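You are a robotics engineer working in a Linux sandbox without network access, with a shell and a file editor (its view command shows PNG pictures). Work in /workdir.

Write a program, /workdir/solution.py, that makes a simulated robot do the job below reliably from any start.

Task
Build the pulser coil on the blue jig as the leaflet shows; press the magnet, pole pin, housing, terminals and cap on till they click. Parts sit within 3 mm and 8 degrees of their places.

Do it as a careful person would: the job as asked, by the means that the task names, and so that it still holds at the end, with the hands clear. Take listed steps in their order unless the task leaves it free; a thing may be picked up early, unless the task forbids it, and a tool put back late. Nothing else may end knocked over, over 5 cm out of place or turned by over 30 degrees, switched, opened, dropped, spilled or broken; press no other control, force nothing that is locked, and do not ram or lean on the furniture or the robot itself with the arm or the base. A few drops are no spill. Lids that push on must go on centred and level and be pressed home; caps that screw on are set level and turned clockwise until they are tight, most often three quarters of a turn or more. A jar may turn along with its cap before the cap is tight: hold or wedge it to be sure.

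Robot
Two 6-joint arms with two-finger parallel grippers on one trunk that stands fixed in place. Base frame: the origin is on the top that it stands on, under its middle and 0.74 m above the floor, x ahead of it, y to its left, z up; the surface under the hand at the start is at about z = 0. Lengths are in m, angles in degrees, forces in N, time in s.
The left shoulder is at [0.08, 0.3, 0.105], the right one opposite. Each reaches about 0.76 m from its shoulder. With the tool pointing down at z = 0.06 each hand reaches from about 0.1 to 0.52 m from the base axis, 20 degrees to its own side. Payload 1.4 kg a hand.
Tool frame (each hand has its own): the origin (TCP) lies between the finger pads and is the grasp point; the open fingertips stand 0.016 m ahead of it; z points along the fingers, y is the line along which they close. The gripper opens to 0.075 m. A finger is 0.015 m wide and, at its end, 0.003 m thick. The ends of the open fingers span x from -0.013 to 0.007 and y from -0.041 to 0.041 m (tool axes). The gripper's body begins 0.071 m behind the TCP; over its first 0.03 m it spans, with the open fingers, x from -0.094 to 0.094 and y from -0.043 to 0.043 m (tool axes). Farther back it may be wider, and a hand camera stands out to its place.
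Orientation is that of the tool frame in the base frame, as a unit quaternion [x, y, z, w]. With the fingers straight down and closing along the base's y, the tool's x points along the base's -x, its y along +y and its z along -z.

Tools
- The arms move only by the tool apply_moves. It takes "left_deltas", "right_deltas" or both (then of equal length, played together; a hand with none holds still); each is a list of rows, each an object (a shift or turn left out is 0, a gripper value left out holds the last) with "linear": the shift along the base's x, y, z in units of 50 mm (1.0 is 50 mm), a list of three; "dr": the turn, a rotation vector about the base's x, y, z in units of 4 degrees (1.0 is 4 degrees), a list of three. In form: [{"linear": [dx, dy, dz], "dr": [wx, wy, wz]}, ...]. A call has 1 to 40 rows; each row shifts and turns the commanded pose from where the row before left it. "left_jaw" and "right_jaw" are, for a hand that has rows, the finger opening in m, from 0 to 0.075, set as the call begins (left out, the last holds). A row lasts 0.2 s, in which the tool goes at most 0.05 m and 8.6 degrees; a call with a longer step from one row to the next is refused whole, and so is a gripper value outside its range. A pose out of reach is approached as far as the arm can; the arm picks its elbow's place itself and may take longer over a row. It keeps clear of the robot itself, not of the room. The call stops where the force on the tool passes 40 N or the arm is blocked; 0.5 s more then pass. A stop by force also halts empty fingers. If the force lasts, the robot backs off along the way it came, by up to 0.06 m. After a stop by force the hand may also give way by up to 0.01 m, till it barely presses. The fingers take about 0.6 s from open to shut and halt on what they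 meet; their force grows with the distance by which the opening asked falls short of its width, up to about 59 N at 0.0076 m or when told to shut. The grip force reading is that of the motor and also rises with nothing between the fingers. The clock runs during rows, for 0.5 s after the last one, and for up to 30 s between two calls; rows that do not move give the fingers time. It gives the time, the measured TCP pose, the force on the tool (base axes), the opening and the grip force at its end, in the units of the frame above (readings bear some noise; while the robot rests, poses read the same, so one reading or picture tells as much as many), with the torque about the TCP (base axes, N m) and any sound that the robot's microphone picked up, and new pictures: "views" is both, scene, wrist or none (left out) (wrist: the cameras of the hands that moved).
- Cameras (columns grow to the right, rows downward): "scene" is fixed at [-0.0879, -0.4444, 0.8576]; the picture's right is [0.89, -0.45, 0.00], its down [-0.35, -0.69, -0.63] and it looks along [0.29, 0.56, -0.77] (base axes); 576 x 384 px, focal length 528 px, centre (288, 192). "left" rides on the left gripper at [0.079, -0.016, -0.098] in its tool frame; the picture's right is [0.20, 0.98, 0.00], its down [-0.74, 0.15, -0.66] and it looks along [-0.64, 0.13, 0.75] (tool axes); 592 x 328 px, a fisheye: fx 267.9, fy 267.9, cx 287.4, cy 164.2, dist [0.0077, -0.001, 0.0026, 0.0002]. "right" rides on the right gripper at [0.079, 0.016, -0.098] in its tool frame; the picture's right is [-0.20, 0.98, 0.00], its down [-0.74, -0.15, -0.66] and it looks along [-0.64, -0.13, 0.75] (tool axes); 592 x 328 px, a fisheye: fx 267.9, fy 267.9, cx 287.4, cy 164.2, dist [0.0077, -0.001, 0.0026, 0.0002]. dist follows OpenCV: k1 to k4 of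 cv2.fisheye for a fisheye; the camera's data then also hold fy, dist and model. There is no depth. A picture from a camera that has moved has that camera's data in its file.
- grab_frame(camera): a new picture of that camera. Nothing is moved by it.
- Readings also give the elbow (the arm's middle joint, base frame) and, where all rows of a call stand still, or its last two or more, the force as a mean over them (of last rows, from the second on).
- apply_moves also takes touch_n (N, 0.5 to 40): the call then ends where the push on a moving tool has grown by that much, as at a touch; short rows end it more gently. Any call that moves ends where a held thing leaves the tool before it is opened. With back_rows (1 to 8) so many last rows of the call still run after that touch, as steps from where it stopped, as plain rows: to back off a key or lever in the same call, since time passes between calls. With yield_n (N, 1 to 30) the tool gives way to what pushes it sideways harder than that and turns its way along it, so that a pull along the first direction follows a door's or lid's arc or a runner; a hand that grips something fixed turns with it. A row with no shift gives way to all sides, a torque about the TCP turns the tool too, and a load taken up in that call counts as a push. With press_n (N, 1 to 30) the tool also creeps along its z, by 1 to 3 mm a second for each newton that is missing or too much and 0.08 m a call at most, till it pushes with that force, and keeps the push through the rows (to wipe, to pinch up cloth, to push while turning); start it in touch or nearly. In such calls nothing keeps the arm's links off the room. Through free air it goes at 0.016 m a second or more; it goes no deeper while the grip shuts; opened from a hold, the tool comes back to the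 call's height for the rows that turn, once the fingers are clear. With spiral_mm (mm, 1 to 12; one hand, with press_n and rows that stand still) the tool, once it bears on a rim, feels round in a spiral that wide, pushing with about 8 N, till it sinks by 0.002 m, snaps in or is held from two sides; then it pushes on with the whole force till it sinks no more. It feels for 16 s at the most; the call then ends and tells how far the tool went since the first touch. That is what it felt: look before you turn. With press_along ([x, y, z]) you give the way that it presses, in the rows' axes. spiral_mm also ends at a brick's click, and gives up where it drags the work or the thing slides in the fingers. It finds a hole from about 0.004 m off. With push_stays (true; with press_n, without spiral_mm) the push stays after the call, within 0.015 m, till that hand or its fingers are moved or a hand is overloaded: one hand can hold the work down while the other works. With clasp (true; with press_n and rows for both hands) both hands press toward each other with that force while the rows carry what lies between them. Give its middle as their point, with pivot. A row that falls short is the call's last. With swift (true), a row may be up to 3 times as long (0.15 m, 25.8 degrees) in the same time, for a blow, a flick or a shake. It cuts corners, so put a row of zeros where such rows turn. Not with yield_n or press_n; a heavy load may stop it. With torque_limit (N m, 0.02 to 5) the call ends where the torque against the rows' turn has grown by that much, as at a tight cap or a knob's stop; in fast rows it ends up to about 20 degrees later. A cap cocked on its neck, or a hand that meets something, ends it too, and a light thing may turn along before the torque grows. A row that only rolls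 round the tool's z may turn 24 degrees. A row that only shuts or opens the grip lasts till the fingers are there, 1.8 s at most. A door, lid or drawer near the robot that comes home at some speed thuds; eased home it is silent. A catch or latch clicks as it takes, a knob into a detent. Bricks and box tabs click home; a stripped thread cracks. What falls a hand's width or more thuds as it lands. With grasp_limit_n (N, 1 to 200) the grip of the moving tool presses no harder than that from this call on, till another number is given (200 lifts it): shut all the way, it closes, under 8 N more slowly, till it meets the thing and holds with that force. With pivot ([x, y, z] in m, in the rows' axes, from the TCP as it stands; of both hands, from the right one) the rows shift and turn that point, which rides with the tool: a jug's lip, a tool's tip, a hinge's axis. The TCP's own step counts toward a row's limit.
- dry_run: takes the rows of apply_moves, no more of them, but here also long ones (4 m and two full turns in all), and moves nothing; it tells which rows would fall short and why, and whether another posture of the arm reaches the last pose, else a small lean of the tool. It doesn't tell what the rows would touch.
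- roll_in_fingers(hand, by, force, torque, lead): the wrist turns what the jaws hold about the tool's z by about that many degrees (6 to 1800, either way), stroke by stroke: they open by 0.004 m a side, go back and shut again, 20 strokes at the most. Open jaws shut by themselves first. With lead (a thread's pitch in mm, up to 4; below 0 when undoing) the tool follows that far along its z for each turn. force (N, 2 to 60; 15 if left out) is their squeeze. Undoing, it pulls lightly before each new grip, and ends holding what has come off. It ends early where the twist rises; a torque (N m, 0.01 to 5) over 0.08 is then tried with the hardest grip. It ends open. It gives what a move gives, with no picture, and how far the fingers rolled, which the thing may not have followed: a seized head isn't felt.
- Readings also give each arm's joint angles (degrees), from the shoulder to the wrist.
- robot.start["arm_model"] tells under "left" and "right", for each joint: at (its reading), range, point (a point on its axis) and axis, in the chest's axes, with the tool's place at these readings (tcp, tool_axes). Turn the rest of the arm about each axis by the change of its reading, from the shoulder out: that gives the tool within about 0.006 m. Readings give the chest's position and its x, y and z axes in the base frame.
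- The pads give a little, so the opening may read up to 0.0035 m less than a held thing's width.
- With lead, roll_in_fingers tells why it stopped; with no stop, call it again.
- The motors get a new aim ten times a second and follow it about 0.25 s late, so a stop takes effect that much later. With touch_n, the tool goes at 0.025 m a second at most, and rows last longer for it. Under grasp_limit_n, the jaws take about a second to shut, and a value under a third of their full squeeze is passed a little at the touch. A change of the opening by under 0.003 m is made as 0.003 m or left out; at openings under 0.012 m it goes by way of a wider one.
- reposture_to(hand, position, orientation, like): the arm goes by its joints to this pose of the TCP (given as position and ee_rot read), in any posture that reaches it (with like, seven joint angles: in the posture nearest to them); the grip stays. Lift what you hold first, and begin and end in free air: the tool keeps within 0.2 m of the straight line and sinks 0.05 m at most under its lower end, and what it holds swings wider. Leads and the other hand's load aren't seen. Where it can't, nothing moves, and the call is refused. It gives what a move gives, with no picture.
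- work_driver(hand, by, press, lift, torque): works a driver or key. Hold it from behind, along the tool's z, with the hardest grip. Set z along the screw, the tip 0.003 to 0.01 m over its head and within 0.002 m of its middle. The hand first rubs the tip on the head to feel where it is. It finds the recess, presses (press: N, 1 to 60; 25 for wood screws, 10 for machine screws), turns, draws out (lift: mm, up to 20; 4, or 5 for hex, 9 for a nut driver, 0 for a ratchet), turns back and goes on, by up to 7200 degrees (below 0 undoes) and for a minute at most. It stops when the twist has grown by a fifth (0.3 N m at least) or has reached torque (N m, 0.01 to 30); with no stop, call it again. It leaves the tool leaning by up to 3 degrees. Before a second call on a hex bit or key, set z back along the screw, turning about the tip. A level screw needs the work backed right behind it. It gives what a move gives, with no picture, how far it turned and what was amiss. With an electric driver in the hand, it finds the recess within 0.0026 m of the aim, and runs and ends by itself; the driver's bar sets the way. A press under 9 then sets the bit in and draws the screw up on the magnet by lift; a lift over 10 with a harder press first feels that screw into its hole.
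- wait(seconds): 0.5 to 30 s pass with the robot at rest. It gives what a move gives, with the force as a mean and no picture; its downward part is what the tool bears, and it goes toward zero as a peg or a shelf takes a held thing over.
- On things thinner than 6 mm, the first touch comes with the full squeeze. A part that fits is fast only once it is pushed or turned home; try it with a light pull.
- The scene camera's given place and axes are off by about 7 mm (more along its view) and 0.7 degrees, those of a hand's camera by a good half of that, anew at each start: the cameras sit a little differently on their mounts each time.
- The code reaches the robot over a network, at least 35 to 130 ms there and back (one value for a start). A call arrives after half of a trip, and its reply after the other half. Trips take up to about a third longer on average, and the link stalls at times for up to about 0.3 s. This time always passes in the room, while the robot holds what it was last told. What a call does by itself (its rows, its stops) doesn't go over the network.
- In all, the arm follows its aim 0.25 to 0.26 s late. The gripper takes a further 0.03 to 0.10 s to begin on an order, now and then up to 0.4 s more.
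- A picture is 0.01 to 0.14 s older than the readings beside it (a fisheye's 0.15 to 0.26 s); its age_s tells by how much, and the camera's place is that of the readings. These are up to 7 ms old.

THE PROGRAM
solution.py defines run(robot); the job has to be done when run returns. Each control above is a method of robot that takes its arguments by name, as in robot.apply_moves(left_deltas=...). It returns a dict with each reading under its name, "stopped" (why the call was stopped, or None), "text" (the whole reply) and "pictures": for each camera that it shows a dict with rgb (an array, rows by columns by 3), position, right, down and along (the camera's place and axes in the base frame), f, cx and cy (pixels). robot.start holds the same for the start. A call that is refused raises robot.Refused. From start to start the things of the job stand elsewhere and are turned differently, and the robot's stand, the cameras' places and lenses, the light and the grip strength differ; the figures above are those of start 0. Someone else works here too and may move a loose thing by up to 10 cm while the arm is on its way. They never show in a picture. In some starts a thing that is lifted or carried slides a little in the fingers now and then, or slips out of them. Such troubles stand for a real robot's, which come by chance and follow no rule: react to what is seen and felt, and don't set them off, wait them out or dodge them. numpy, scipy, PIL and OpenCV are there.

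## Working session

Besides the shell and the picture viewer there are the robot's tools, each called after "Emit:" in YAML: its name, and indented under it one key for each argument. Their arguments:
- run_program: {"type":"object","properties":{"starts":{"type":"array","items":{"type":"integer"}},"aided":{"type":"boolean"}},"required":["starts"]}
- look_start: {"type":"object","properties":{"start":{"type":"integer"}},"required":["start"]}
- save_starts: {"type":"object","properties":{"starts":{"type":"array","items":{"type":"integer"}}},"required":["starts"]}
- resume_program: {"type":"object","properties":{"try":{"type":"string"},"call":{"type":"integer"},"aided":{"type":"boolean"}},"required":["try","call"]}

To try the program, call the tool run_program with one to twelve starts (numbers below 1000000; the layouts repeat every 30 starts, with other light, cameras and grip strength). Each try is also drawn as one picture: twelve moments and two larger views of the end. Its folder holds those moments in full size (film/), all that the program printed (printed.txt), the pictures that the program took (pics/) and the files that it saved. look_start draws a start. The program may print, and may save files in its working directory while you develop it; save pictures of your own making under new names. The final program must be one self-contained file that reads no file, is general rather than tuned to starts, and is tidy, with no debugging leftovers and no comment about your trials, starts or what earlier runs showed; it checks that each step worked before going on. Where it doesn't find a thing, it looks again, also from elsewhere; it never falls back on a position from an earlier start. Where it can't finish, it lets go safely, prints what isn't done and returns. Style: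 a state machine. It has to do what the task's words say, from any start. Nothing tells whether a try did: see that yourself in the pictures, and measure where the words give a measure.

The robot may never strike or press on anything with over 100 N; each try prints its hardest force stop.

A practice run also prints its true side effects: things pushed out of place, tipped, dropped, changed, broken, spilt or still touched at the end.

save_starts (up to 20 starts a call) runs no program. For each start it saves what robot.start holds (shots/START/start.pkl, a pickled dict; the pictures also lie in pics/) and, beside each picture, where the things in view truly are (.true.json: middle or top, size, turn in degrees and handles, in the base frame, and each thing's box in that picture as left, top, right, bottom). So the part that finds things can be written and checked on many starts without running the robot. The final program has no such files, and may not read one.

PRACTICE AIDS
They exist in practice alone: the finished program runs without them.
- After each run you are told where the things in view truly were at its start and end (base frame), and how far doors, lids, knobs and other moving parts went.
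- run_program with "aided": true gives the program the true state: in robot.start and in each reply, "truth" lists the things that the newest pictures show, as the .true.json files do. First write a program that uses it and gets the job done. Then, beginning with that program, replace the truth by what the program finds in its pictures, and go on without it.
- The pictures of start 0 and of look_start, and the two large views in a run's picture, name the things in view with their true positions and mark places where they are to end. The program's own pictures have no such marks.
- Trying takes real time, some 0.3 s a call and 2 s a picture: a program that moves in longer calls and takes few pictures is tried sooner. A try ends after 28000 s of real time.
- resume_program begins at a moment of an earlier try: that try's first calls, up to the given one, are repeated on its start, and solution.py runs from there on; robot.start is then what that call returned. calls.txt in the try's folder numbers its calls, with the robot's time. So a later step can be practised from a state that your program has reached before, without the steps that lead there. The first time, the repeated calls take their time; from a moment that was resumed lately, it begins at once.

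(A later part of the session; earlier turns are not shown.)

```bash
cd /workdir && cat src/g_find.py src/h_plan.py
```

```text
# -------------------------------------------------------------------------- finding things

PITCH = 2 * MM  # of the grids that are laid over the bench
SURVEYED = 0.3, 0.4  # how far the bench is searched around the jig


def grid(middle, half, height=0.0):
    x, y = np.meshgrid(*(m + np.arange(-h, h, PITCH) for m, h in zip(middle, half)))
    return np.dstack([x, y, 0 * x + height])


def best_cover(image, points, half):
    """Where on a grid a rectangle has the image's highest mean: that mean and the rectangle's pose."""
    offsets, options = grid((0, 0), [norm(half)] * 2), []
    for heading in np.arange(0, 180, 3) * DEG:
        inside = np.float32((np.abs(offsets @ turn(UP * heading))[..., :2] < half).all(-1))
        cover = cv2.filter2D(image, -1, inside / inside.sum(), borderType=cv2.BORDER_CONSTANT)
        options.append((cover.max(), heading, cover.argmax()))
    cover, heading, index = max(options)
    return cover, pose(points.reshape(-1, 3)[index], turn(UP * heading))


def opened(mask, size):
    return cv2.morphologyEx(np.uint8(mask), cv2.MORPH_OPEN, np.ones(np.broadcast_to(size, 2), np.uint8))


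def closed(mask, size):
    return 1 - opened(np.pad(1 - mask, size, constant_values=1), size)[size:-size, size:-size]


def largest_patch(mask):
    _, labels, stats, _ = cv2.connectedComponentsWithStats(np.uint8(mask))
    return np.uint8(labels == 1 + np.argmax([*stats[1:, cv2.CC_STAT_AREA], 0]))


def spot_jig(view):
    """What share of the jig this picture seems to show, and the jig's rough pose."""
    points = grid((0.3, 0), (0.22, 0.3), 0.75 * JIG_TOP)
    pixels, seen = view.sees(points)
    blue = np.float32((cv2.remap(view.in_blue().rgb, pixels, None, cv2.INTER_LINEAR) > 50) & (seen > 0))
    cover, place = best_cover(cv2.GaussianBlur(blue, (0, 0), 2), points, JIG.points.max((0, 1))[:2])
    return cover, shifted(place, UP * 0.25 * JIG_TOP)


class Bench:
    """Where the bench is, where it is bare, and the wall that the leaflet makes at its back."""

    def __init__(self, origin, top, bare, walled):
        self.room, before, behind = (cv2.distanceTransform(mask, cv2.DIST_L2, 5) * PITCH
                                     for mask in (bare, 1 - walled, walled))
        self.origin, self.wall, self.top = origin, before - behind, (top > 0) & (before > 5 * MM)

    def index(self, points):
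        index = np.clip((points - self.origin)[..., 1::-1] / PITCH + 0.5, 0, np.array(self.wall.shape) - 1).astype(int)
        return index[..., 0], index[..., 1]

    def bears(self, points):
        return self.top[self.index(points)]

    def wall_distance(self, points):
        """The wall is taken to lean back from its foot."""
        return 0.87 * self.wall[self.index(points - AHEAD * 0.5 * points[..., 2:])]

    def bare_spots(self):
        """Some points of bare bench, and how much room each has."""
        rows, columns = np.array(np.nonzero(self.room[::4, ::4])) * 4
        return self.origin + np.c_[columns, rows, 0 * rows] * PITCH, self.room[rows, columns]


@dataclass(eq=False)
class Lead:
    """A place where a part seems to lie. A merit above zero seldom comes by chance."""

    LIKELY, SURE = -0.11, 0.12

    kind: Kind
    place: np.ndarray
    merit: float
    inspected: bool = False

    @property
    def promise(self):
        return self.merit + 0.1 * (not self.inspected)

    def near(self, point, reach):
        return norm((self.place[:3, 3] - point)[:2]) < reach


class Finder:
    """Finds things in several pictures, which it lays together on a grid over the bench."""

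    SHIFTS = np.array([s for s in product(range(-8, 9), repeat=2) if norm(s) < 8.5]) * 1.6 * MM

    def __init__(self, cell, views, doubt, points):
        self.cell, self.views, self.doubt, self.points = cell, views, doubt, points
        self.lay_out()

    def lay_out(self):
        self.level = self.level_at(self.points)
        self.seen = [view.sees(self.points + UP * (self.level[..., None] + BOARD_TOP)) for view in self.views]

    def level_at(self, points):
        """The height of what lies under these points."""
        return np.max([(thing.distance(points * [1, 1, 0] + UP * 2 * MM) < 0) * thing.position[2]
                       for thing in self.cell.fixtures], axis=0)

    def is_plain(self, points):
        """Whether these points are on the bench but off the strap, which is as grey as some parts."""
        return self.cell.bench.bears(points) & (self.cell.strap.distance(points * [1, 1, 0]) > 3 * MM)

    def paint(self, view, name):
        """A paint in a view, but for where the known parts are."""
        image = np.float32(view.paints[name]) / 255
        for part in self.cell.built + self.cell.loose:
            pixels = view.project(apply(part.pose(), part.shape.corners))
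            if view.shows(pixels).any():
                hull = cv2.convexHull(np.int32(pixels.round()))
                cv2.polylines(cv2.fillConvexPoly(image, hull, 0), [hull], True, 0, 14 if name == "steel" else 5)
        return image

    def mosaic(self, paint):
        total = sum(cv2.remap(self.paint(view, paint), pixels, None, cv2.INTER_LINEAR) * weight
                    for view, (pixels, weight) in zip(self.views, self.seen))
        return np.float32(total / (sum(weight for _, weight in self.seen) + 0.2))

    def best_views(self, points, count):
        """Some views that show these points well, and from different sides."""
        merits = np.array([view.sees(points)[1].mean() * (view.sees(points)[1] > 0).mean() ** 3 for view in self.views])
        eyes = np.array([view.pose[:3, 3] for view in self.views])
        merits *= self.cell.bench.wall_distance(np.linspace(eyes, points.mean(0), 20)).min(0) > 0
        rays, best = unit(eyes - points.mean(0)), []
        while len(best) < count and merits.max() > 0.05:
            best.append(self.views[merits.argmax()])
            merits = merits * np.minimum(norm(rays - rays[merits.argmax()]) / 0.6, 1)
        return best

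    def fit(self, shape, place, scale, views):
        """A shape fitted to these views, how well it fits them, and the cameras' poses that suit it."""
        belief = Belief()
        thing = Thing(belief, place, scale, shape)
        cameras = [Thing(belief, view.pose, self.doubt) for view in views]
        found = [thing.find(camera, view.evened, self.cell.things, 0.15) for camera, view in zip(cameras, views)]
        gain = sum(each.share * (each.merit - 0.3) for each in found if each)
        merit = 0.3 + gain / sum(0.4 + 0.6 * each.share if each else 1 for each in found)
        return thing, merit - 0.07 * (len(views) == 1), [camera.pose() for camera in cameras]

    def bench(self):
        bare, wood, blue, grey = (self.mosaic(paint) for paint in ("bench", "wood", "blue", "grey"))
        walled = (grey + blue > bare + wood + 0.25) & (self.points[..., 0] > self.cell.jig.position[0] + 0.1)
        walled[:3] = walled[-3:] = False
        walled = largest_patch(closed(opened(closed(opened(walled, 5), 5), (45, 7)), 21))
        top = closed(opened(bare + wood + blue > 0.4, 7), 45) & (norm(self.points) > TRUNK_FOOT)
        for arm in self.cell.arms:
            top &= (np.abs(self.points - arm.chain.foot)[..., :2] > ARM_FOOT).any(-1)
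        return Bench(self.points[0, 0].copy(), top, np.uint8(bare > 0.4), np.maximum.accumulate(walled, axis=1))

    def find_boards(self):
        """The boards lie where rectangles of their sizes cover the most wood.
        The tall test rig stands on the wood that is left."""
        wood, details = self.mosaic("wood") - 0.5, self.mosaic("detail")
        for shape in BOARDS:
            cover, place = best_cover(wood, self.points + UP * BOARD_TOP, shape.corners.max(0)[:2])
            if cover > 0.2:
                ends = place, place @ pose(rotation=turn(UP * np.pi))
                sockets = [shape.distance(apply(inverse(end), self.points + UP * 1.5 * BOARD_TOP)) for end in ends]
                place = ends[np.argmax([details[distance < 2 * MM].sum() for distance in sockets])]
                board = Thing(Belief(), place, spread(0, 0), shape)
                self.refit(board, spread((3, 3, 0.1), (0.05, 0.05, 1.5)))
                wood[board.distance(self.points) < 5 * MM] = -0.5
                self.cell.boards.append(board)
        behind = self.points[..., 0] > self.cell.jig.position[0]
        foot = self.points[largest_patch((wood > -0.2) & behind & (self.cell.bench.wall > 0)) > 0]
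        if len(foot) > 150:
            self.cell.rig = Thing(Belief(), pose(foot.min(0) - RIG.corners.min(0)), spread(0, 0), RIG)
        self.lay_out()

    def refit(self, board, scale):
        """Make a board and the views that show its edges agree."""
        edges = apply(board.pose(), board.shape.points[:, 0])
        if views := [view for view in self.views if view.sees(edges)[1].mean() > 0.3]:
            fitted, _, cameras = self.fit(board.shape, board.place, scale, views)
            board.place = fitted.pose()
            for view, camera in zip(views, cameras):
                view.pose = camera

    def candidates(self, kind, count):
        """Points of the bench where the pictures have a patch of a part's paint and size."""
        paint, size = self.mosaic(kind.paint), kind.radius / PITCH
        paint -= cv2.morphologyEx(paint, cv2.MORPH_OPEN,
                                  cv2.getStructuringElement(cv2.MORPH_ELLIPSE, (int(3 * size) | 1,) * 2))
        paint *= np.float32(0.3 + 0.7 * self.is_plain(self.points))
        merit = cv2.GaussianBlur(paint, (0, 0), size / 3.5) - 0.8 * cv2.GaussianBlur(paint, (0, 0), size * 1.2)
        for board in self.cell.boards:
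            merit *= board.distance(self.points + UP * 2 * BOARD_TOP) > 5 * MM
        merit *= self.cell.bench.bears(self.points)
        for _ in range(count):
            index = np.unravel_index(merit.argmax(), merit.shape)
            if merit[index] < 0.04:
                return
            yield self.points[index] + UP * self.level[index]
            merit[norm(self.points - self.points[index]) < 0.9 * kind.radius] = 0

    def poses_at(self, kind, point, views):
        """The ways a part may lie at this point; a large one may have one side up on an edge.
        The cap's edges fit about as well however it lies, but the form of its red patch tells."""
        places = [pose(point - UP * kind.shape.lowest(pose(rotation=rest)), rest) for rest in kind.rests]
        if kind is CAP:
            places = [shifted(place, np.r_[0, 0, 0, UP * angle * DEG]) for place in places for angle in (-10, 0, 10)]
            return [min(places, key=lambda place: self.misshapen(kind, place, views))]
        near = norm((self.points - point)[..., :2]) < kind.radius + 4 * MM
        uphill = (self.level[near] - self.level[near].mean()) @ self.points[near]
        if not kind.round and np.ptp(self.level[near]) > 5 * MM:
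            tilt = np.cross(unit(uphill), UP) * BOARD_TOP / (1.2 * kind.radius)
            places += [shifted(place, np.r_[0, 0, 6 * MM - point[2], tilt]) for place in places if place[2, 2] > 0.9]
        return places

    def glance(self, kind, place, views):
        """Slide a part's outline over these views: how well it fits at best, and where."""
        scores, spots = [], []
        for view in views:
            local = inverse(view.pose) @ place
            outline = Outline(view.evened, kind.shape, local, [])
            if len(outline.at) < 5:
                return 0, place
            shifts = self.SHIFTS * view.focal / norm(local[:3, 3])
            swept = outline.sweep(shifts)
            scores.append(swept.max() - 0.6 * swept.mean())
            spots.append(view.on_level(view.pixels(local[:3, 3]) + shifts[swept.argmax()], place[2, 3]))
        place = pose(np.median(spots, axis=0), place[:3, :3])
        discord = 0.01 * norm(spots - place[:3, 3]).mean() / self.doubt[0]
        return np.mean(scores) - discord + (self.stands_out(kind, place, views) if kind is PIN else 0), place

    def painted(self, kind, place, views):
        """How much of a part at this place has its paint."""
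        points = apply(place, kind.shape.corners * (0.5 if kind.round else 0.4))
        return np.mean([np.percentile(cv2.remap(self.paint(view, kind.paint), np.float32(view.project(points))[None],
                                                None, cv2.INTER_LINEAR), 70) for view in views])

    def stands_out(self, kind, place, views):
        """The merit of a grey part at this place for being greyer than what lies around it."""
        points, back = grid(place[:2, 3], [kind.radius + 0.03] * 2, kind.shape.lowest(place) - MM), inverse(place)
        plain, contrasts = self.is_plain(points), []
        for view in views:
            pixels, seen = view.sees(points)
            grey = cv2.remap(self.paint(view, "grey"), pixels, None, cv2.INTER_LINEAR)
            part, fringe, around = (kind.shape.hides(apply(back, view.pose[:3, 3]), apply(back, points), margin * MM)
                                    & plain & (seen > 0) for margin in (0, 2, 7))
            contrasts.append(np.subtract(*(grey[area].sum() / (area.sum() + 8) for area in (part, around & ~fringe))))
        return 0.3 * min(np.mean(contrasts) - 0.38, 0.2)

    def misshapen(self, kind, place, views):
        """How much the patch of a part's paint differs in form from a part at this place."""
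        spokes = np.array([towards(angle) for angle in np.arange(32) * np.pi / 16]) * 1.6 * kind.radius
        total = 0
        for view in views:
            paint, back = self.paint(view, kind.paint), inverse(place) @ view.pose
            fan = inverse(back)[:3, 3] + spokes[:, None] * np.linspace(1, 0, 60)[:, None]
            expected = kind.shape.hides(back[:3, 3], apply(back, 2 * fan)).mean(1)
            for _ in range(4):
                along = cv2.remap(paint, np.float32(view.pixels(fan)), None, cv2.INTER_LINEAR)
                excess = np.maximum.accumulate(along, axis=1).mean(1) - expected
                fan += 2 * excess @ spokes / len(spokes)
            total += excess.std()
        return total

    def settled(self, kind, part):
        """A fitted part's pose once it rests on the surface that suits it best."""
        place, slot = part.pose(), part.belief.slots[part]
        askew = min((turn_between(place[:3, :3] @ rest[2], UP) for rest in kind.rests), key=norm)
        if kind.round or norm(askew) < 4.5 * DEG:
            place = shifted(place, np.r_[0, 0, 0, askew])
        slope, options = part.belief.cov[slot[2], slot[:3]], []
        supports = ([(None, 0), (self.cell.strap, BOLT_TOP)]
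                    + [(thing, thing.position[2]) for thing in self.cell.fixtures])
        for support, level in supports:
            rise = level - kind.shape.lowest(place)
            there = shifted(place, slope / slope[2] * rise)
            body, under = apply(there, kind.shape.points[:, 0]), np.r_[there[:2, 3], level]
            sunk = max(0, *(-thing.distance(body).min() for thing in self.cell.fixtures))
            afloat = min(level, abs(support.distance(under))) if support else 0
            options.append((rise ** 2 / slope[2] / 2 + (sunk ** 2 + afloat ** 2) / MM ** 2, there))
        return min(options, key=first)

    @staticmethod
    def hollows(kind, place, views):
        """How plainly a cap or a housing at this place has its holes where the pictures are dark."""
        half, total = kind.shape.corners.max(0), 0
        for view in views:
            def light(face, *alongs, way=AHEAD):
                spots = apply(place, [face * half + way * x * MM for x in alongs])
                return np.log(cv2.remap(view.rgb, np.float32(view.project(spots))[None],
                                        None, cv2.INTER_LINEAR).mean() + 25)

            eye = unit(apply(inverse(place), view.pose[:3, 3]))
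            if kind is CAP:
                end = UP * np.sign(eye)
                darker = -end[2] * (light(end, -5.4, 5.4, way=unit(np.cross(eye, UP))) - light(end, -1, 1) - 0.15)
            elif eye[2] > 0:
                darker = light(UP, -10, -8, 8, 10) - light(UP, -1, 1) - 0.1
            else:
                walls = [light(face * np.sign(eye), 0) for face in (AHEAD, ACROSS)]
                darker = np.average(walls, weights=eye[:2] ** 2) - light(-UP, -12, -6, 6, 12) - 0.25
            total += max(abs(eye[2]) - 0.15, 0) * darker
        return total

    def judged(self, kind, place, views):
        """How well a part fits near this pose, and its exact pose."""
        beside = min(thing.distance(place[:3, 3]) for thing in self.cell.fixtures) < kind.radius + 5 * MM
        tilt = 7 if beside and not kind.round else 0.7
        scale = spread((2.5, 2.5, 4 if beside else 0.5), (tilt, tilt, 6))
        part, merit, cameras = self.fit(kind.shape, place, scale, views)
        if kind in (HOUSING, CAP):
            flips = [ACROSS * 0, ACROSS * np.pi] if kind.round else np.outer(range(4), AHEAD * np.pi / 2)
            sides = [part.pose() @ pose(rotation=turn(flip)) for flip in flips]
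            if index := np.argmax([self.hollows(kind, side, map(View.moved_to, views, cameras)) for side in sides]):
                part, merit, cameras = self.fit(kind.shape, sides[index], scale, views)
        views = list(map(View.moved_to, views, cameras))
        if kind is not PIN:
            merit += min(self.painted(kind, part.pose(), views) - 0.4, 0)
        if kind.paint not in HUES:
            merit += self.stands_out(kind, part.pose(), views)
        misfit, place = self.settled(kind, part)
        merit -= 0.02 * (place[2, 2] < 0.5) + 0.004 * misfit
        among_plugs = self.cell.rig and abs(place[1, 3] - self.cell.rig.position[1]) < RIG.corners[:, 1].max()
        return Lead(kind, place, merit - kind.chance - 0.08 * bool(among_plugs))

    def leads(self, kind, count):
        """Where such a part may lie that isn't known yet, the likeliest place first."""
        fits, leads = [], []
        for point in self.candidates(kind, count * (2 if kind is PIN else 1)):
            views = self.best_views(point + kind.shape.corners[::7] + UP * kind.height / 2, 3)
            glances = [self.glance(kind, place, views[:2]) for place in self.poses_at(kind, point, views) if views]
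            places = [place for _, place in sorted(glances, key=lambda glance: -glance[0])]
            upright = [place for place in places[3:] if place[2, 2] > 0.9]
            fits += [self.judged(kind, place, views) for place in places[:3] + upright[:1]]
            if any(fit.merit > Lead.SURE for fit in fits):
                break
        for lead in sorted(fits, key=lambda fit: -fit.merit):
            if all(norm(gap(lead.place, other.place)[:2]) > 1.5 * kind.radius for other in leads):
                leads.append(lead)
        return leads


# ------------------------------------------------------------------------ choosing a grip

@dataclass
class Plan:
    """How to take a part, and where to."""

    arm: Arm
    grip: np.ndarray  # the tool's pose in the part's frame
    width: float  # of the part between the fingers
    opening: float
    cost: float
    hold: np.ndarray = None  # the same grip in the frame that the part has on the jig
    spot: np.ndarray = None  # or else the tool's pose for setting it down on the bench

    @property
    def steep(self):
        """Whether the fingers stand at a steep angle to the part's axis, as on a lying terminal."""
        return self.grip[2, 2] > -np.cos(40 * DEG)


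class Planner:
    """Finds a way to bring a part to its seat or, failing that, into a better pose on the bench."""

    LEANS = np.array([-36, -30, -20, -10, 0, 10, 20, 30, 36]) * DEG

    def __init__(self, cell, part, seat, failed=(), setbacks=0):
        self.cell, self.part, self.seat, self.failed = cell, part, seat, failed
        self.too_risky = 9 + 2 * setbacks
        self.kind, self.place = part.kind, part.pose()
        self.quarters = round(tilt_of(self.place) / (np.pi / 2))

    def best(self):
        """If a grip on a lying part has failed, the next one is the easiest, just to get it out of there."""
        grips = sorted(self.grips(), key=lambda plan: plan.cost)
        tries = sum(self.part.distance(tool[:3, 3]) < 12 * MM for tool in self.failed)
        for finish in (self.to_seat, self.to_its_foot, self.to_free_spot)[::-1 if self.quarters and tries % 2 else 1]:
            plans = (finish(grip) for grip in grips if self.can_take(grip))
            while some := list(islice(filter(None, plans), 16)):
                for plan in sorted(some, key=lambda plan: plan.cost):
                    end = plan.spot if plan.hold is None else self.seat @ plan.hold
                    self.cell.park(but=plan.arm)
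                    if all(self.cell.way(plan.arm, goal) for goal in (self.place @ plan.grip, end)):
                        return plan
        raise Setback("neither hand can take it where it lies")

    def grips(self):
        if self.kind.round and self.quarters != 1:
            axes = [towards(angle) for angle in np.arange(24) * 15 * DEG]
        else:
            axes = [axis for axis in (*np.eye(3), *-np.eye(3)) if abs(self.place[2, :3] @ axis) < 0.45]
        for axis, lean in product(axes, self.LEANS):
            across = self.place[:3, :3] @ axis
            down = unit(across * across[2] - UP)
            rotation = np.c_[np.cross(across, down), across, down] @ turn(-ACROSS * lean)
            full = (*self.kind.size, self.kind.height)[np.abs(axis).argmax()]
            for grip, width in self.stretches(self.grip_at(self.place[:3, :3].T @ rotation), full):
                risk, opening, tool = self.safest(self.place @ grip, width)
                for arm in self.cell.arms * int(risk < self.too_risky):
                    repeats = sum(np.exp(-norm(gap(tool, other)[3:]) / 0.6) for other in self.failed)
                    cost = risk + self.strain(arm, tool) + 2 * repeats + 1.5 * np.log(width / self.kind.size[1]) ** 2
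                    yield Plan(arm, inverse(self.place) @ tool, width, opening, cost)

    def stretches(self, grip, width):
        """Where along the part the fingers may take it, and how wide it is there.
        From the head's side they take a pin by its head; a lying terminal can be moved by a peg."""
        if self.kind is PIN and grip[2, 2] > 0.2:
            grip, width = shifted(grip, -UP * 6 * MM), max(width, PIN_HEAD * MM)
        yield grip, width
        if self.kind is TERMINAL and abs(grip[2, 0]) > 0.97:
            for along in (-13.5 * MM, 13.5 * MM):
                yield shifted(grip, UP * (along - apply(grip, FINGERTIP)[:, 2].mean())), PEG * MM

    def fits(self, tool, width):
        """Whether the jaws can shut to this width without meeting a wider stretch of the part."""
        corners = apply(inverse(tool) @ self.place, self.kind.shape.corners)
        return finger_shape(round(width / MM) + 4).distance(corners).min() > 1.2 * MM

    def safest(self, tool, width):
        """Where it is tight, the jaws open less and grip a little off the part's middle, or higher up."""
        short = self.kind.shape.lowest(self.place) + 0.6 * MM - apply(tool, FINGERTIP)[:, 2].min()
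        options = [(np.inf, width, tool)]
        for up, off in product((0, 3) if self.quarters else (0,), (0, -3, 3)):
            aside = shifted(tool, UP * (max(short, 0) + up * MM) + np.cross(tool[:3, 1], UP) * off * MM)
            for play in (10, 6.5, 4.5) if self.fits(aside, width) else ():
                opening, handicap = width + play * MM, 12 / play - 1.2 + abs(off) / 2 + up / 1.5
                if len(options) == 1 or handicap < min(map(first, options)) < 100:
                    options.append((self.risk(aside, width, opening) + handicap, opening, aside))
        return min(options, key=first)

    def grip_at(self, rotation):
        """The tool's pose in the part's frame when it is turned like this."""
        tips = FINGERTIP @ rotation.T
        onward = UP if rotation[2, 2] > 0.2 else -UP
        position = (rotation[:, 2] * 7.8 * MM - tips.mean(0)) * [1, 1, 0]
        return pose(position + onward * (self.kind.height / 2 - self.kind.bare - (tips @ onward).max()), rotation)

    def risk(self, tool, narrow, wide):
        return self.cell.risk(tool, hand_points(round(narrow / MM), round(wide / MM)), self.part)

    @staticmethod
    def strain(arm, tool):
        """How awkward a pose is for an arm."""
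        out = (tool[:3, 3] - arm.chain.foot)[:2]
        roll = wrapped(bearing(tool[:3, 1]) - bearing(out) - np.pi / 2)
        lean = np.arcsin(tool[2, 0])
        return (roll / 1.4) ** 2 + max(lean, -1.5 * lean) / 0.4 + ((norm(out) - 0.31) / 0.17) ** 2

    @staticmethod
    def can_lower(arm, tool, height):
        return all(arm.room(shifted(tool, UP * z)) > 3 * DEG for z in (0, height))

    def can_take(self, plan):
        return self.can_lower(plan.arm, self.place @ plan.grip, 0.035)

    def to_seat(self, plan):
        if plan.steep and (self.kind is not TERMINAL or plan.grip[2, 2] > -np.cos(62 * DEG)):
            return None
        if self.kind is PIN and plan.grip[2, 0] < -np.sin(25 * DEG):  # the camera would see it too flatly to centre it
            return None
        options = []
        for angle in np.arange(0, 360, 15 if self.kind.round else 180) * DEG:
            hold = pose(rotation=turn(UP * angle)) @ plan.grip
            cost = self.strain(plan.arm, self.seat @ hold)
            if cost < 7:
                options.append((cost + self.risk(self.seat @ hold, plan.width, plan.width + 6 * MM), hold))
        for cost, hold in sorted(options, key=first):
            if cost < self.too_risky and self.can_lower(plan.arm, self.seat @ hold, self.kind.travel + 0.012):
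                return replace(plan, hold=hold, cost=plan.cost + cost)
        return None

    def to_its_foot(self, plan):
        """Tip it so far that it falls a quarter turn nearer to upright. A terminal wouldn't stand."""
        return self.to_bench(plan, self.quarters - 1) if self.quarters and self.kind is not TERMINAL else None

    def to_free_spot(self, plan):
        return self.to_bench(plan, self.quarters)

    def put_away(self, plan):
        """The tool's pose for setting down a part that is in the hand."""
        plan = replace(plan, grip=inverse(self.part.local()))
        for quarters in range(3):
            if way := self.to_bench(plan, quarters):
                return way.spot
        raise Setback("there is no room to set it down")

    def to_bench(self, plan, quarters):
        options = []
        for (handicap, spot), roll, lean in product(self.free_spots[plan.arm],
                                                    np.arange(-100, 101, 20) * DEG, self.LEANS):
            place = hand_pose(spot, bearing(spot - plan.arm.chain.foot) + roll, lean) @ inverse(plan.grip)
            askew = abs(tilt_of(place) - quarters * np.pi / 2)
            if askew < (12 if quarters == self.quarters == 1 else 30) * DEG:
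                place = shifted(place, -UP * self.kind.shape.lowest(place))
                tool = place @ plan.grip
                cost = (handicap + askew / (5 * DEG) + self.strain(plan.arm, tool)
                        + self.risk(tool, plan.width, plan.width + 20 * MM))
                options.append((cost + (self.righting(place) if quarters == 1 else 0), tool))
        for cost, tool in sorted(options, key=first):
            if self.can_lower(plan.arm, tool, 0.03):
                return replace(plan, spot=tool, cost=plan.cost + cost)
        return None

    def righting(self, place):
        """The cost of the steep grip that stands the part up once it lies like this."""
        tool = hand_pose(place[:3, 3] + UP * 2 * MM, bearing(-place[:3, 2]), self.LEANS[-1]) @ pose(-FINGERTIP.mean(0))
        width = self.kind.size[0]
        return min(self.strain(arm, tool) for arm in self.cell.arms) + min(self.risk(tool, width, width + 10 * MM), 15)

    @cached_property
    def free_spots(self):
        """For each arm, some handy spots of bare bench with much room around them, and a handicap for each."""
        spots, room = self.cell.bench.bare_spots()
        room = np.minimum(room, spots[:, 0] - 0.13)
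        for thing in self.cell.things:
            room = np.minimum(room, thing.distance(spots))
        best = {arm: [] for arm in self.cell.arms}
        for arm in best:
            handicaps = 200 * np.maximum(0.05 - room, 0) + 20 * (np.abs(norm(spots - arm.chain.foot) - 0.32)
                                                                 + np.maximum(norm(spots - [0.24, 0, 0]) - 0.08, 0))
            for _ in range(3):
                best[arm].append((handicaps.min(), spots[handicaps.argmin()]))
                handicaps[norm(spots - spots[handicaps.argmin()]) < 0.04] = np.inf
        return best
```

```bash
cd /workdir && cat src/c_things.py; cat dev/lying.py; cat dev/drop.py
```

```text
# ------------------------------------------------------------------------------ the things

JIG_TOP = 16 * MM
BOARD_TOP = 9 * MM
STRAP_TOP = 3 * MM
BOLT_TOP = 7 * MM
PIN_HEAD, PEG = 14, 3.4  # mm across
FINGERTIP = np.array([[6.3, 0, 15.8], [-6.9, 0, 15.2]]) * MM  # its two corners, in tool axes
HAND_CAMERA = np.array([79, 0, -98]) * MM
TRUNK_FOOT, ARM_FOOT = 0.06, (0.05, 0.11)  # how far the robot's own feet reach from their middles


def post(length, width, top, x=0.0, y=0.0):
    """The corners of a block that is rooted in the bench, so that nothing can lie under it."""
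    return list(product((x - length / 2, x + length / 2), (y - width / 2, y + width / 2), (-40, top)))


def jig_shape():
    """The blue block and its two pins."""
    shape = Shape(pitch=4).block(104.4, 64.4, -16, 0, bevel=1.5, creased=False)
    return shape.solid(post(4, 4, 9, -34)).solid(post(4, 4, 9, 34))


def strap_shape():
    """The strap under the jig and its two bolts."""
    return Shape().solid(post(150, 26, 0)).solid(post(9, 9, 4, -63.5)).solid(post(9, 9, 4, 63.5))


def board_shape(length, sockets=()):
    shape = Shape(pitch=6).block(length, 130, -9, 0)
    for y in sockets:
        shape.solid([towards(a) * 6.5 + (50, y, z) for a in np.arange(8) * np.pi / 4 for z in (0, 9)])
    return shape


def bracket_shape():
    shape = Shape(12).block(82, 17.5, 0, 2).block(45.1, 29.1, 2, 7, bevel=0.6)
    shape.drum(20.5, 7, 12).circle(15, 12)
    for end in (-1, 1):
        shape.circle(6.2, 2, end * 34.1).block(7, 23.4, 6.4, 12, end * 16.2, bevel=0.6)
    return shape


def pin_shape():
    return Shape(25).drum(PIN_HEAD, 0, 3).drum(6.9, 3, 23).drum((6.9, 5.1), 23, 25)


def bobbin_shape():
    return Shape(13).drum(22, 0, 0.8).drum(19.2, 0.8, 12.2).drum(22, 12.2, 13).circle(7.5, 13)


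def terminal_shape():
    return Shape(25).drum(11, 7, 18, bevel=0.5).drum((1.9, 3.6), 0, 3).drum(3.6, 3, 8).drum(3.2, 17, 25, bevel=0.4)


def housing_shape():
    shape = Shape(30.4).block(45, 29, 0, 30.4).circle(8.1, 30.4)
    for end in (-1, 1):
        shape.circle(4.1, 30.4, end * 15.5)
        shape.line((-21, end * 13, 0), (21, end * 13, 0)).line((end * 21, -13, 0), (end * 21, 13, 0))
    return shape


@lru_cache(maxsize=32)
def finger_shape(opening):
    """Both fingers in tool axes, at an opening in mm."""
    shape = Shape(pitch=4)
    for side in (-1, 1):
        def corners(*points):
            return [(x, side * (opening / 2 - 0.1 + out), z) for x, out, z in points]
        edge = corners((-41, 1.65, -25), (-6.9, 0, 14.2), (6.3, 0, 15), (6.3, 2.9, 15),
                       (6.5, 7.6, -12.1), (6.5, 17.6, -36))
        for a, b in zip(edge, edge[1:]):
            shape.line(a, b)
        shape.solid(edge[:5] + corners((6.5, 0, -25), (-30, 7, -12)))
        shape.solid(corners((6.5, 0, -12.1), (6.5, 7.6, -12.1), (-29, 1.7, -12.1), (-29, 7, -12.1),
                            (6.5, 2, -62), (6.5, 28, -62), (-72, 3.5, -62), (-72, 20, -62)))
    return shape.solid(list(product((-94, 7), (-66, 66), (-100, -58))))


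@dataclass(eq=False)
class Kind:
    """A kind of part. Lengths are given in mm and kept in m."""

    name: str
    shape: Shape
    paint: str
    chance: float  # how well its outline may fit other things
    size: tuple  # length and width where the fingers hold it
    bare: float  # how much of it stays below the fingertips
    seat: float  # height of its foot above the jig, once it is home
    travel: float  # how far it slides from the rim of its seat until it is home
    tipped: tuple = ((90, 0),)  # the other ways it can lie, as turns about its x and y in degrees
    clicks: bool = True

    def __post_init__(self):
        self.size = np.broadcast_to(self.size, 2) * MM
        self.bare, self.seat, self.travel = self.bare * MM, self.seat * MM, self.travel * MM
        self.height, self.round = self.shape.height, self.size[0] == self.size[1]
        self.radius = norm(self.shape.corners).max()
        self.guided = self.travel > 4.5 * MM  # whether its seat keeps it in place before it is pressed home

    @cached_property
    def rests(self):
        """All the ways it can lie on a level surface."""
        rests = []
        for tilt in ((0, 0), *self.tipped):
            span = 2 * np.pi * bool(tilt[0] % 180) if self.round else np.pi
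            headings = np.linspace(0, span, int(span * self.radius / (5 * MM)) + 1, endpoint=False)
            rests += [turn(UP * heading) @ turn(np.r_[tilt, 0] * DEG) for heading in headings]
        return rests


JIG, STRAP = jig_shape(), strap_shape()
RIG = Shape(pitch=50).block(105, 400, 0, 115)
BOARDS = board_shape(200), board_shape(160, sockets=(-30, 30))
BRACKET = Kind("bracket", bracket_shape(), "white", chance=0.4,
               size=(45, 29), bare=2.3, seat=0, travel=9, tipped=((180, 0),), clicks=False)
MAGNET = Kind("magnet", Shape(10).drum(14, 0, 10, bevel=0.6), "black", chance=0.6,
              size=14, bare=5.8, seat=7, travel=5)
PIN = Kind("pole pin", pin_shape(), "steel", chance=0.5,
           size=7, bare=9, seat=18, travel=0, tipped=((100, 0),))
BOBBIN = Kind("bobbin", bobbin_shape(), "white", chance=0.45,
              size=22, bare=1.5, seat=20, travel=22, clicks=False)
HOUSING = Kind("housing", housing_shape(), "black", chance=0.46,
               size=(45, 29), bare=15, seat=7, travel=26, tipped=((90, 0), (180, 0), (0, 90)))
TERMINAL = Kind("terminal", terminal_shape(), "green", chance=0.35,
                size=11, bare=9.5, seat=30.4, travel=7)
CAP = Kind("cap", Shape(12).drum(14, 0, 12, bevel=0.5).circle(7.4, 0), "red", chance=0.35,
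           size=14, bare=4, seat=38, travel=4, tipped=((90, 0), (180, 0)))

# The leaflet's steps: a kind of part, and where it goes along the jig.
STEPS = [(BRACKET, 0), (MAGNET, 0), (PIN, 0), (BOBBIN, 0), (HOUSING, 0),
         (TERMINAL, 15.5 * MM), (TERMINAL, -15.5 * MM), (CAP, 0)]
REVERSIBLE = [MAGNET, TERMINAL]  # their two ends look alike
PLAINEST_FIRST = [CAP, TERMINAL, BRACKET, HOUSING, BOBBIN, MAGNET, PIN]


# lying.py collect GLOBS -> tmp/cases.pkl (close looks with truth); lying.py KIND -> evaluate
exec(open('/workdir/dev/pe.py').read())
def collect(run):
    V,S,c,f=surveyed(run); out=[]; groups=[]
    for i,v in enumerate(V):
        if v.state!='INSPECT': continue
        if groups and V[i-1] is groups[-1][-1] and v.kind==V[i-1].kind and len(groups[-1])<3 and norm(v.on_level([287,105],.006)-V[i-1].on_level([287,105],.006))<.03 and norm(v.pose[:3,3]-v.on_level([287,105],.006))>norm(V[i-1].pose[:3,3]-v.on_level([287,105],.006))-.012 and all(norm(v.pose[:3,3]-u.pose[:3,3])>.03 for u in groups[-1]): groups[-1].append(v)
        else: groups.append([v])
    for vs in groups:
        ts=[t for t in truths(vs) if t['name']==NAMES[vs[0].kind] and t['centre'][2]<.035 and all(norm(v.project(t['centre'])-[287,105])<70 for v in vs)]
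        if ts and len(vs)>1:
            t=min(ts,key=lambda t:norm(vs[0].project(t['centre'])-[287,105]))
            out.append(dict(run=run,n=vs[0].n,kind=vs[0].kind,t=t,T=truths(vs),J=c.jig.pose(),boards=[(BOARDS.index(b.shape),b.place) for b in c.boards],
                views=[dict(png=cv2.imencode('.png',v.rgb)[1],**{k:getattr(v,k) for k in ('focal','centre','fisheye','pose')},w=round(float(v.blockers[0][0].corners[1,1])*-2e3+.2,1),tool=v.blockers[0][1]) for v in vs]))
    pickle.dump((c.bench.__dict__,out),open(f'/workdir/tmp/cases/{run}.pkl','wb'))
    return len(out)
def setup(case,bench):
    c=mkcell(case['J']); c.bench=Bench.__new__(Bench); c.bench.__dict__=bench; vs=[]
    c.boards=[Thing(Belief(),p,spread(0,0),BOARDS[i]) for i,p in case['boards']]
    for d in case['views']:
        v=View.__new__(View); v.__dict__.update(d); v.rgb=cv2.imdecode(d['png'],1); v.blockers=[(finger_shape(d['w']),d['tool'],.8*MM)]; vs.append(v)
    f=Finder(c,vs,spread(1.5,.3),grid(case['t']['centre'],(.07,.07)))
    for b in c.boards: f.refit(b,spread((4,4,.1),(.05,.05,1)))
    f.lay_out(); return c,f,vs
def evaluate(a):
    path,name=a; bench,cases=pickle.load(open(path,'rb')); out=[]
    for case in cases:
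        if not case['kind'].startswith(name): continue
        kind=KIND[NAMES[case['kind']]]; t=case['t']; c,f,vs=setup(case,bench); t0=time.process_time()
        L=[l for l in f.leads(kind,4) if l.near(t['centre'],.02)]; dt=time.process_time()-t0
        if not L: out.append((case['run'],case['n'],t['tilt'],None,0,0,dt,[tile(v,kind,pose(t['centre']),f"{case['n']} none") for v in vs[:2]])); continue
        p=L[0].place; dh=(bearing(p[:3,2])/DEG-t['yaw'])%180-90
        out.append((case['run'],case['n'],t['tilt'],round(tilt_of(p)/DEG),round(dh),L[0].merit,dt,[tile(v,kind,p,f"{case['run'][-3:]}:{case['n']} {tilt_of(p)/DEG:.0f}/{t['tilt']} {L[0].merit:.2f}") for v in vs[:2]]))
    return out
if __name__=='__main__' and sys.argv[0].endswith('lying.py'):
    import os; os.makedirs('/workdir/tmp/cases',exist_ok=True)
    with Pool(2) as P:
        if sys.argv[1]=='collect': print(P.map(collect,[x.split('/')[-1] for r in sys.argv[2:] for x in sorted(glob.glob('/workdir/runs/'+r))],1))
        else:
            R=sum(P.map(evaluate,[(p,sys.argv[1]) for g in sys.argv[2:] or ['*'] for p in sorted(glob.glob(f'/workdir/tmp/cases/{g}.pkl'))],1),[]); I=[]; from collections import Counter; C=Counter()
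            for run,n,tt,t,dh,m,dt,ims in R:
                q=round(tt/90); e=None if t is None else round(t/90)
                if sys.argv[1] in ('mag','bob','ter'): q%=2
                wrong=e!=q or q==1 and abs(dh)>20; C[q,e,bool(wrong)]+=1
                if wrong: I+=ims; print(run[-6:],n,f'{t}/{tt} dh{dh} {m:.2f}',end='; ')
            print('\n',sorted(C.items(),key=str),'time',np.mean([r[6] for r in R]).round(2))
            if I: sheet(I[:50],10)

# dev experiment: the kind under test comes first and is dropped again and again
TESTED = [CAP]; MOST = 520
def _carry(self):
    cell, arm, kind = self.cell, self.arm, self.kind
    rng = np.random.default_rng(REC.n + int(abs(cell.jig.position[1]) * 1e7))
    cell.go(arm, self.above_seat(kind.travel + 12 * MM), pace=0.02)
    self.check_grip()
    self.watch(carried=True)
    t = truth_of(kind, self.part.position)
    dbg('@@ carried', kind.name, 'true tilt', t and t['tilt'], 'setbacks', self.setbacks); print(LINES[-1])
    if REC.n > MOST: return State.FINISH
    spot = Planner(cell, self.part, self.seat()).free_spots[arm][rng.integers(3)][1]
    spot = spot + (cell.jig.position * [1, 1, 0] - spot) * rng.uniform(0, 0.7)
    with suppress(Setback):
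        cell.go(arm, hand_pose(spot + UP * rng.uniform(0.06, 0.085), bearing(spot - arm.chain.foot) + rng.uniform(-1, 1), rng.uniform(-10, 30) * DEG))
    arm.set_jaw(self.plan.width + 12 * MM)
    self.failed, self.setbacks = [], 0
    raise Setback('dropped')
Job.carry = _carry
STEPS.sort(key=lambda s: s[0] not in TESTED)
```

```bash
cd /workdir && cat src/f_cell.py; cat dev/ck.py
```

```text
# --------------------------------------------------------------------------- the workplace

@lru_cache(maxsize=32)
def hand_points(narrow, wide):
    """Points on the hand, in tool axes, while its jaws go between two openings (mm)."""
    points = list(product(np.linspace(-94, 94, 11), np.linspace(-45, 45, 5), (-71, -120)))
    points += product((-105, -55, -5), (-40, 0, 40), (-160, -200))
    for z in (15, 11, 6, 0, -7, -15, -25, -36, -48, -60):
        back = np.interp(z, (-62, 15), (-72, -6.9))
        outer = wide / 2 + np.interp(z, (-62, -12, 15), (28, 7.6, 2.9))
        points += product(np.linspace(back, 6.4, 6), (-outer, -narrow / 2, narrow / 2, outer), [z])
    return np.array(points) * MM


class Cell:
    """The robot at its bench, and all that it knows of both."""

    def __init__(self, robot):
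        self.link, self.belief = Link(robot), Belief()
        self.arms = [Arm(name, self.link, self.belief) for name in ("right", "left")]
        self.parked = set()
        self.jig = self.strap = self.rig = self.bench = None
        self.boards, self.loose, self.built = [], [], []

    def photo(self, arm):
        view = View(self.link.call("grab_frame", camera=arm.name)["pictures"][arm.name])
        view.pose = arm.camera.pose()
        view.blockers = [(arm.fingers.shape, inverse(arm.camera.local()), 0.8 * MM)]
        return view

    @property
    def fixtures(self):
        return [self.jig, self.strap, *self.boards]

    @property
    def things(self):
        return self.fixtures + self.built + self.loose

    def sight(self, arm, view, thing, least=0.3):
        """Look for a thing in a hand's new picture and, if it is there, learn from it."""
        seen = view.in_blue() if thing is self.jig else copy(view) if thing is arm.fingers else view
        if thing is arm.fingers:
            seen.blockers = []
        found = thing.find(arm.camera, seen, self.things + [arm.held] * bool(arm.held), least)
        view.pose = arm.camera.pose()
        return found

    def sight_carried(self, arm, view):
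        """Look at the part in a hand. If it fits far better elsewhere, it has slid in the fingers."""
        before, outcomes = self.belief.state(), []
        swivel = 0 if arm.held.kind.round else 8
        for slide, doubt in ((spread(0, 0), 0), (spread((2.5, 0, 3), (0, swivel, 0)), 0.1)):
            self.belief.restore(before)
            self.belief.loosen(arm.held, slide)
            found = self.sight(arm, view, arm.held)
            outcomes.append(((found.merit if found else 0.25) - doubt, self.belief.state()))
        self.belief.restore(max(outcomes, key=first)[1])

    def glimpse_jig(self, arm, view):
        """Take in roughly where a hand's picture has the jig, so that its edges can be found."""
        def where():
            return inverse(arm.camera.pose()) @ self.jig.pose()

        share, place = spot_jig(view)
        if share > 0.7:
            rates = self.belief.rates(where, arm.camera.keys + self.jig.keys)[:3]
            self.belief.measure(rates, gap(where(), inverse(view.pose) @ place)[:3], [6 * MM] * 3)

    def touches(self, thing, corners, height):
        """Take in that the lowest of these corners of a thing is at this height."""
        def where():
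            return pose(min(apply(thing.pose(), corners), key=lambda point: point[2]))

        rates = self.belief.rates(where, thing.keys)[2:3]
        self.belief.measure(rates, [height - where()[2, 3]], [0.4 * MM])

    def risk(self, tool, points, but=None):
        """A measure of how near points that ride on a tool come to anything: 3 for a touch."""
        margin = 0.07 * np.maximum(FINGERTIP[0, 2] - points[:, 2], 0)
        points = apply(tool, points)
        gaps = [4 * (points[:, 2] - margin).min(), (self.bench.wall_distance(points) - margin).min(),
                norm(apply(tool, HAND_CAMERA)[:2]) - TRUNK_FOOT]
        near = [thing for thing in self.things if thing is not but and norm(thing.position - tool[:3, 3]) < 0.22]
        gaps += [thing.distance(points, margin, 4 if thing in (self.strap, *self.boards) else 1).min()
                 for thing in near + [self.rig] * bool(self.rig)]
        return 3 * np.exp(-np.array(gaps) / (2.5 * MM)).sum()

    def lowest_route(self, arm, goal, swing):
        """The lowest route to a goal that keeps the hand and its load well clear, and what risk is left."""
        if not self.bench:
            return 0, arm.route(goal, min(arm.pose()[2, 3], goal[2, 3]), swing)
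        points, routes = np.r_[hand_points(0, 75), hand_points(25, 50)], []
        if arm.held:
            points = np.r_[hand_points(0, round(arm.opening / MM) + 5), apply(arm.held.local(), arm.held.shape.corners)]
        with suppress(Setback):
            for height in np.arange(0.075 if arm.held else 0.06, 0.16, 0.015):
                route = arm.route(goal, height, swing)
                level = [shifted(a, -UP * 8 * MM) for a in [arm.pose(), *route] if a[2, 3] > height - MM]
                level += [shifted(a, gap(a, b) / 2) for a, b in zip(level, level[1:])]
                routes.append((max(self.risk(a, points) for a in level), route))
                if routes[-1][0] < 0.1:
                    break
        return min(routes, key=first, default=(np.inf, None))

    def way(self, arm, goal):
        """The safest route to a goal that the arm may take; None if there is none."""
        if arm.stopped:
            arm.lift(0.02)
        routes = []
        by_trunk = min(arm.pose()[0, 3], goal[0, 3]) < 2.5 * TRUNK_FOOT
        for swing in [Swing.DIRECT] + [Swing.WIDE] * int(by_trunk) + [Swing.TUCKED]:
            with suppress(Setback):
                risk, route = self.lowest_route(arm, arm.within_reach(goal), swing)
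                if risk < 20 and arm.may_follow(route):
                    routes.append((risk, route))
                if routes and risk < 0.5:
                    break
        return min(routes, key=first)[1] if routes else None

    def travel(self, arm, route, **options):
        if not route:
            raise Setback(f"there is no way for the {arm.name} arm")
        self.parked.discard(arm)
        arm.move(route, rest=1, **options)
        if norm(gap(arm.aim, arm.reading)[:3]) > 15 * MM:
            raise Setback(f"something holds the {arm.name} arm back")

    def park(self, but=None):
        for arm in self.arms:
            if arm is not but and arm not in self.parked:
                out = arm.side * 12 * DEG
                self.travel(arm, self.way(arm, hand_pose(arm.chain.foot + towards(out) * arm.HANDY + UP * 0.14, out)))
                self.parked.add(arm)

    def go(self, arm, goal, **options):
        self.park(but=arm)
        self.travel(arm, self.way(arm, goal), **options)

    def look_at(self, arm, point, distance, lean, swing=0.0):
        """A picture of a point from this far, just ahead of the fingertips; swing turns the hand.
        None if the arm can't get there."""
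        tool = hand_pose(point, bearing(point - arm.chain.foot) - arm.side * swing * DEG, lean * DEG)
        tool = tool @ pose(-apply(arm.camera.local(), unit(np.array([0, -0.22, 1])) * distance))
        try:
            tool = arm.within_reach(tool, 30 * DEG)
        except Setback:
            return None
        if self.bench and self.risk(tool, hand_points(0, 75)) > 1:
            return None
        self.park(but=arm)
        if not (route := self.way(arm, tool)):
            return None
        self.travel(arm, route, jaw=0.075)
        return self.photo(arm)

    def look_around(self, stations):
        """Pictures from those stations that can be reached, placed by the jig where they show it."""
        for arm, *station in stations:
            if view := self.look_at(arm, *station):
                self.sight(arm, view, self.jig, 0.5)
                yield view

    def add_jig(self, place):
        self.jig = Thing(self.belief, place, spread((14, 14, 0.3), (0.05, 0.05, 2.5)), JIG)
        self.strap = Thing(Belief(), pose(UP * (STRAP_TOP - JIG_TOP)), spread(0, 0), STRAP, self.jig)

    def add_loose(self, kind, place):
        tilt, heading = (0.2, 0.01) if kind.round and abs(place[2, 2]) > 0.9 else (1, 3)
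        self.loose.append(Thing(self.belief, place, spread((3, 3, 0.5), (tilt, tilt, heading)), kind.shape, kind=kind))
        return self.loose[-1]


# exec this; load(run, call) -> Job from a checkpoint (offline)
exec(open('/workdir/dev/u2.py').read()); exec(open('/workdir/dev/hooks.py').read())
np.set_printoptions(precision=2,suppress=True,linewidth=170)
def load(run,n):
    st,job,_=_U(io.BytesIO(zlib.decompress(pickle.load(open(f'/workdir/runs/{run}/ckpt.pkl','rb'))[n]))).load()
    for a in job.cell.arms: a.fingers.shape=a.finger_shape()
    return job
def replay(run,n):
    """Job at checkpoint n with its robot replaying the log from there."""
    global REC,JOB
    import os; os.chdir('/workdir/tmp')
    r=Replay(f'/workdir/runs/{run}/log.pkl'); r.i=n; REC=Recorder(r); REC.n=n; JOB=load(run,n); return JOB
```

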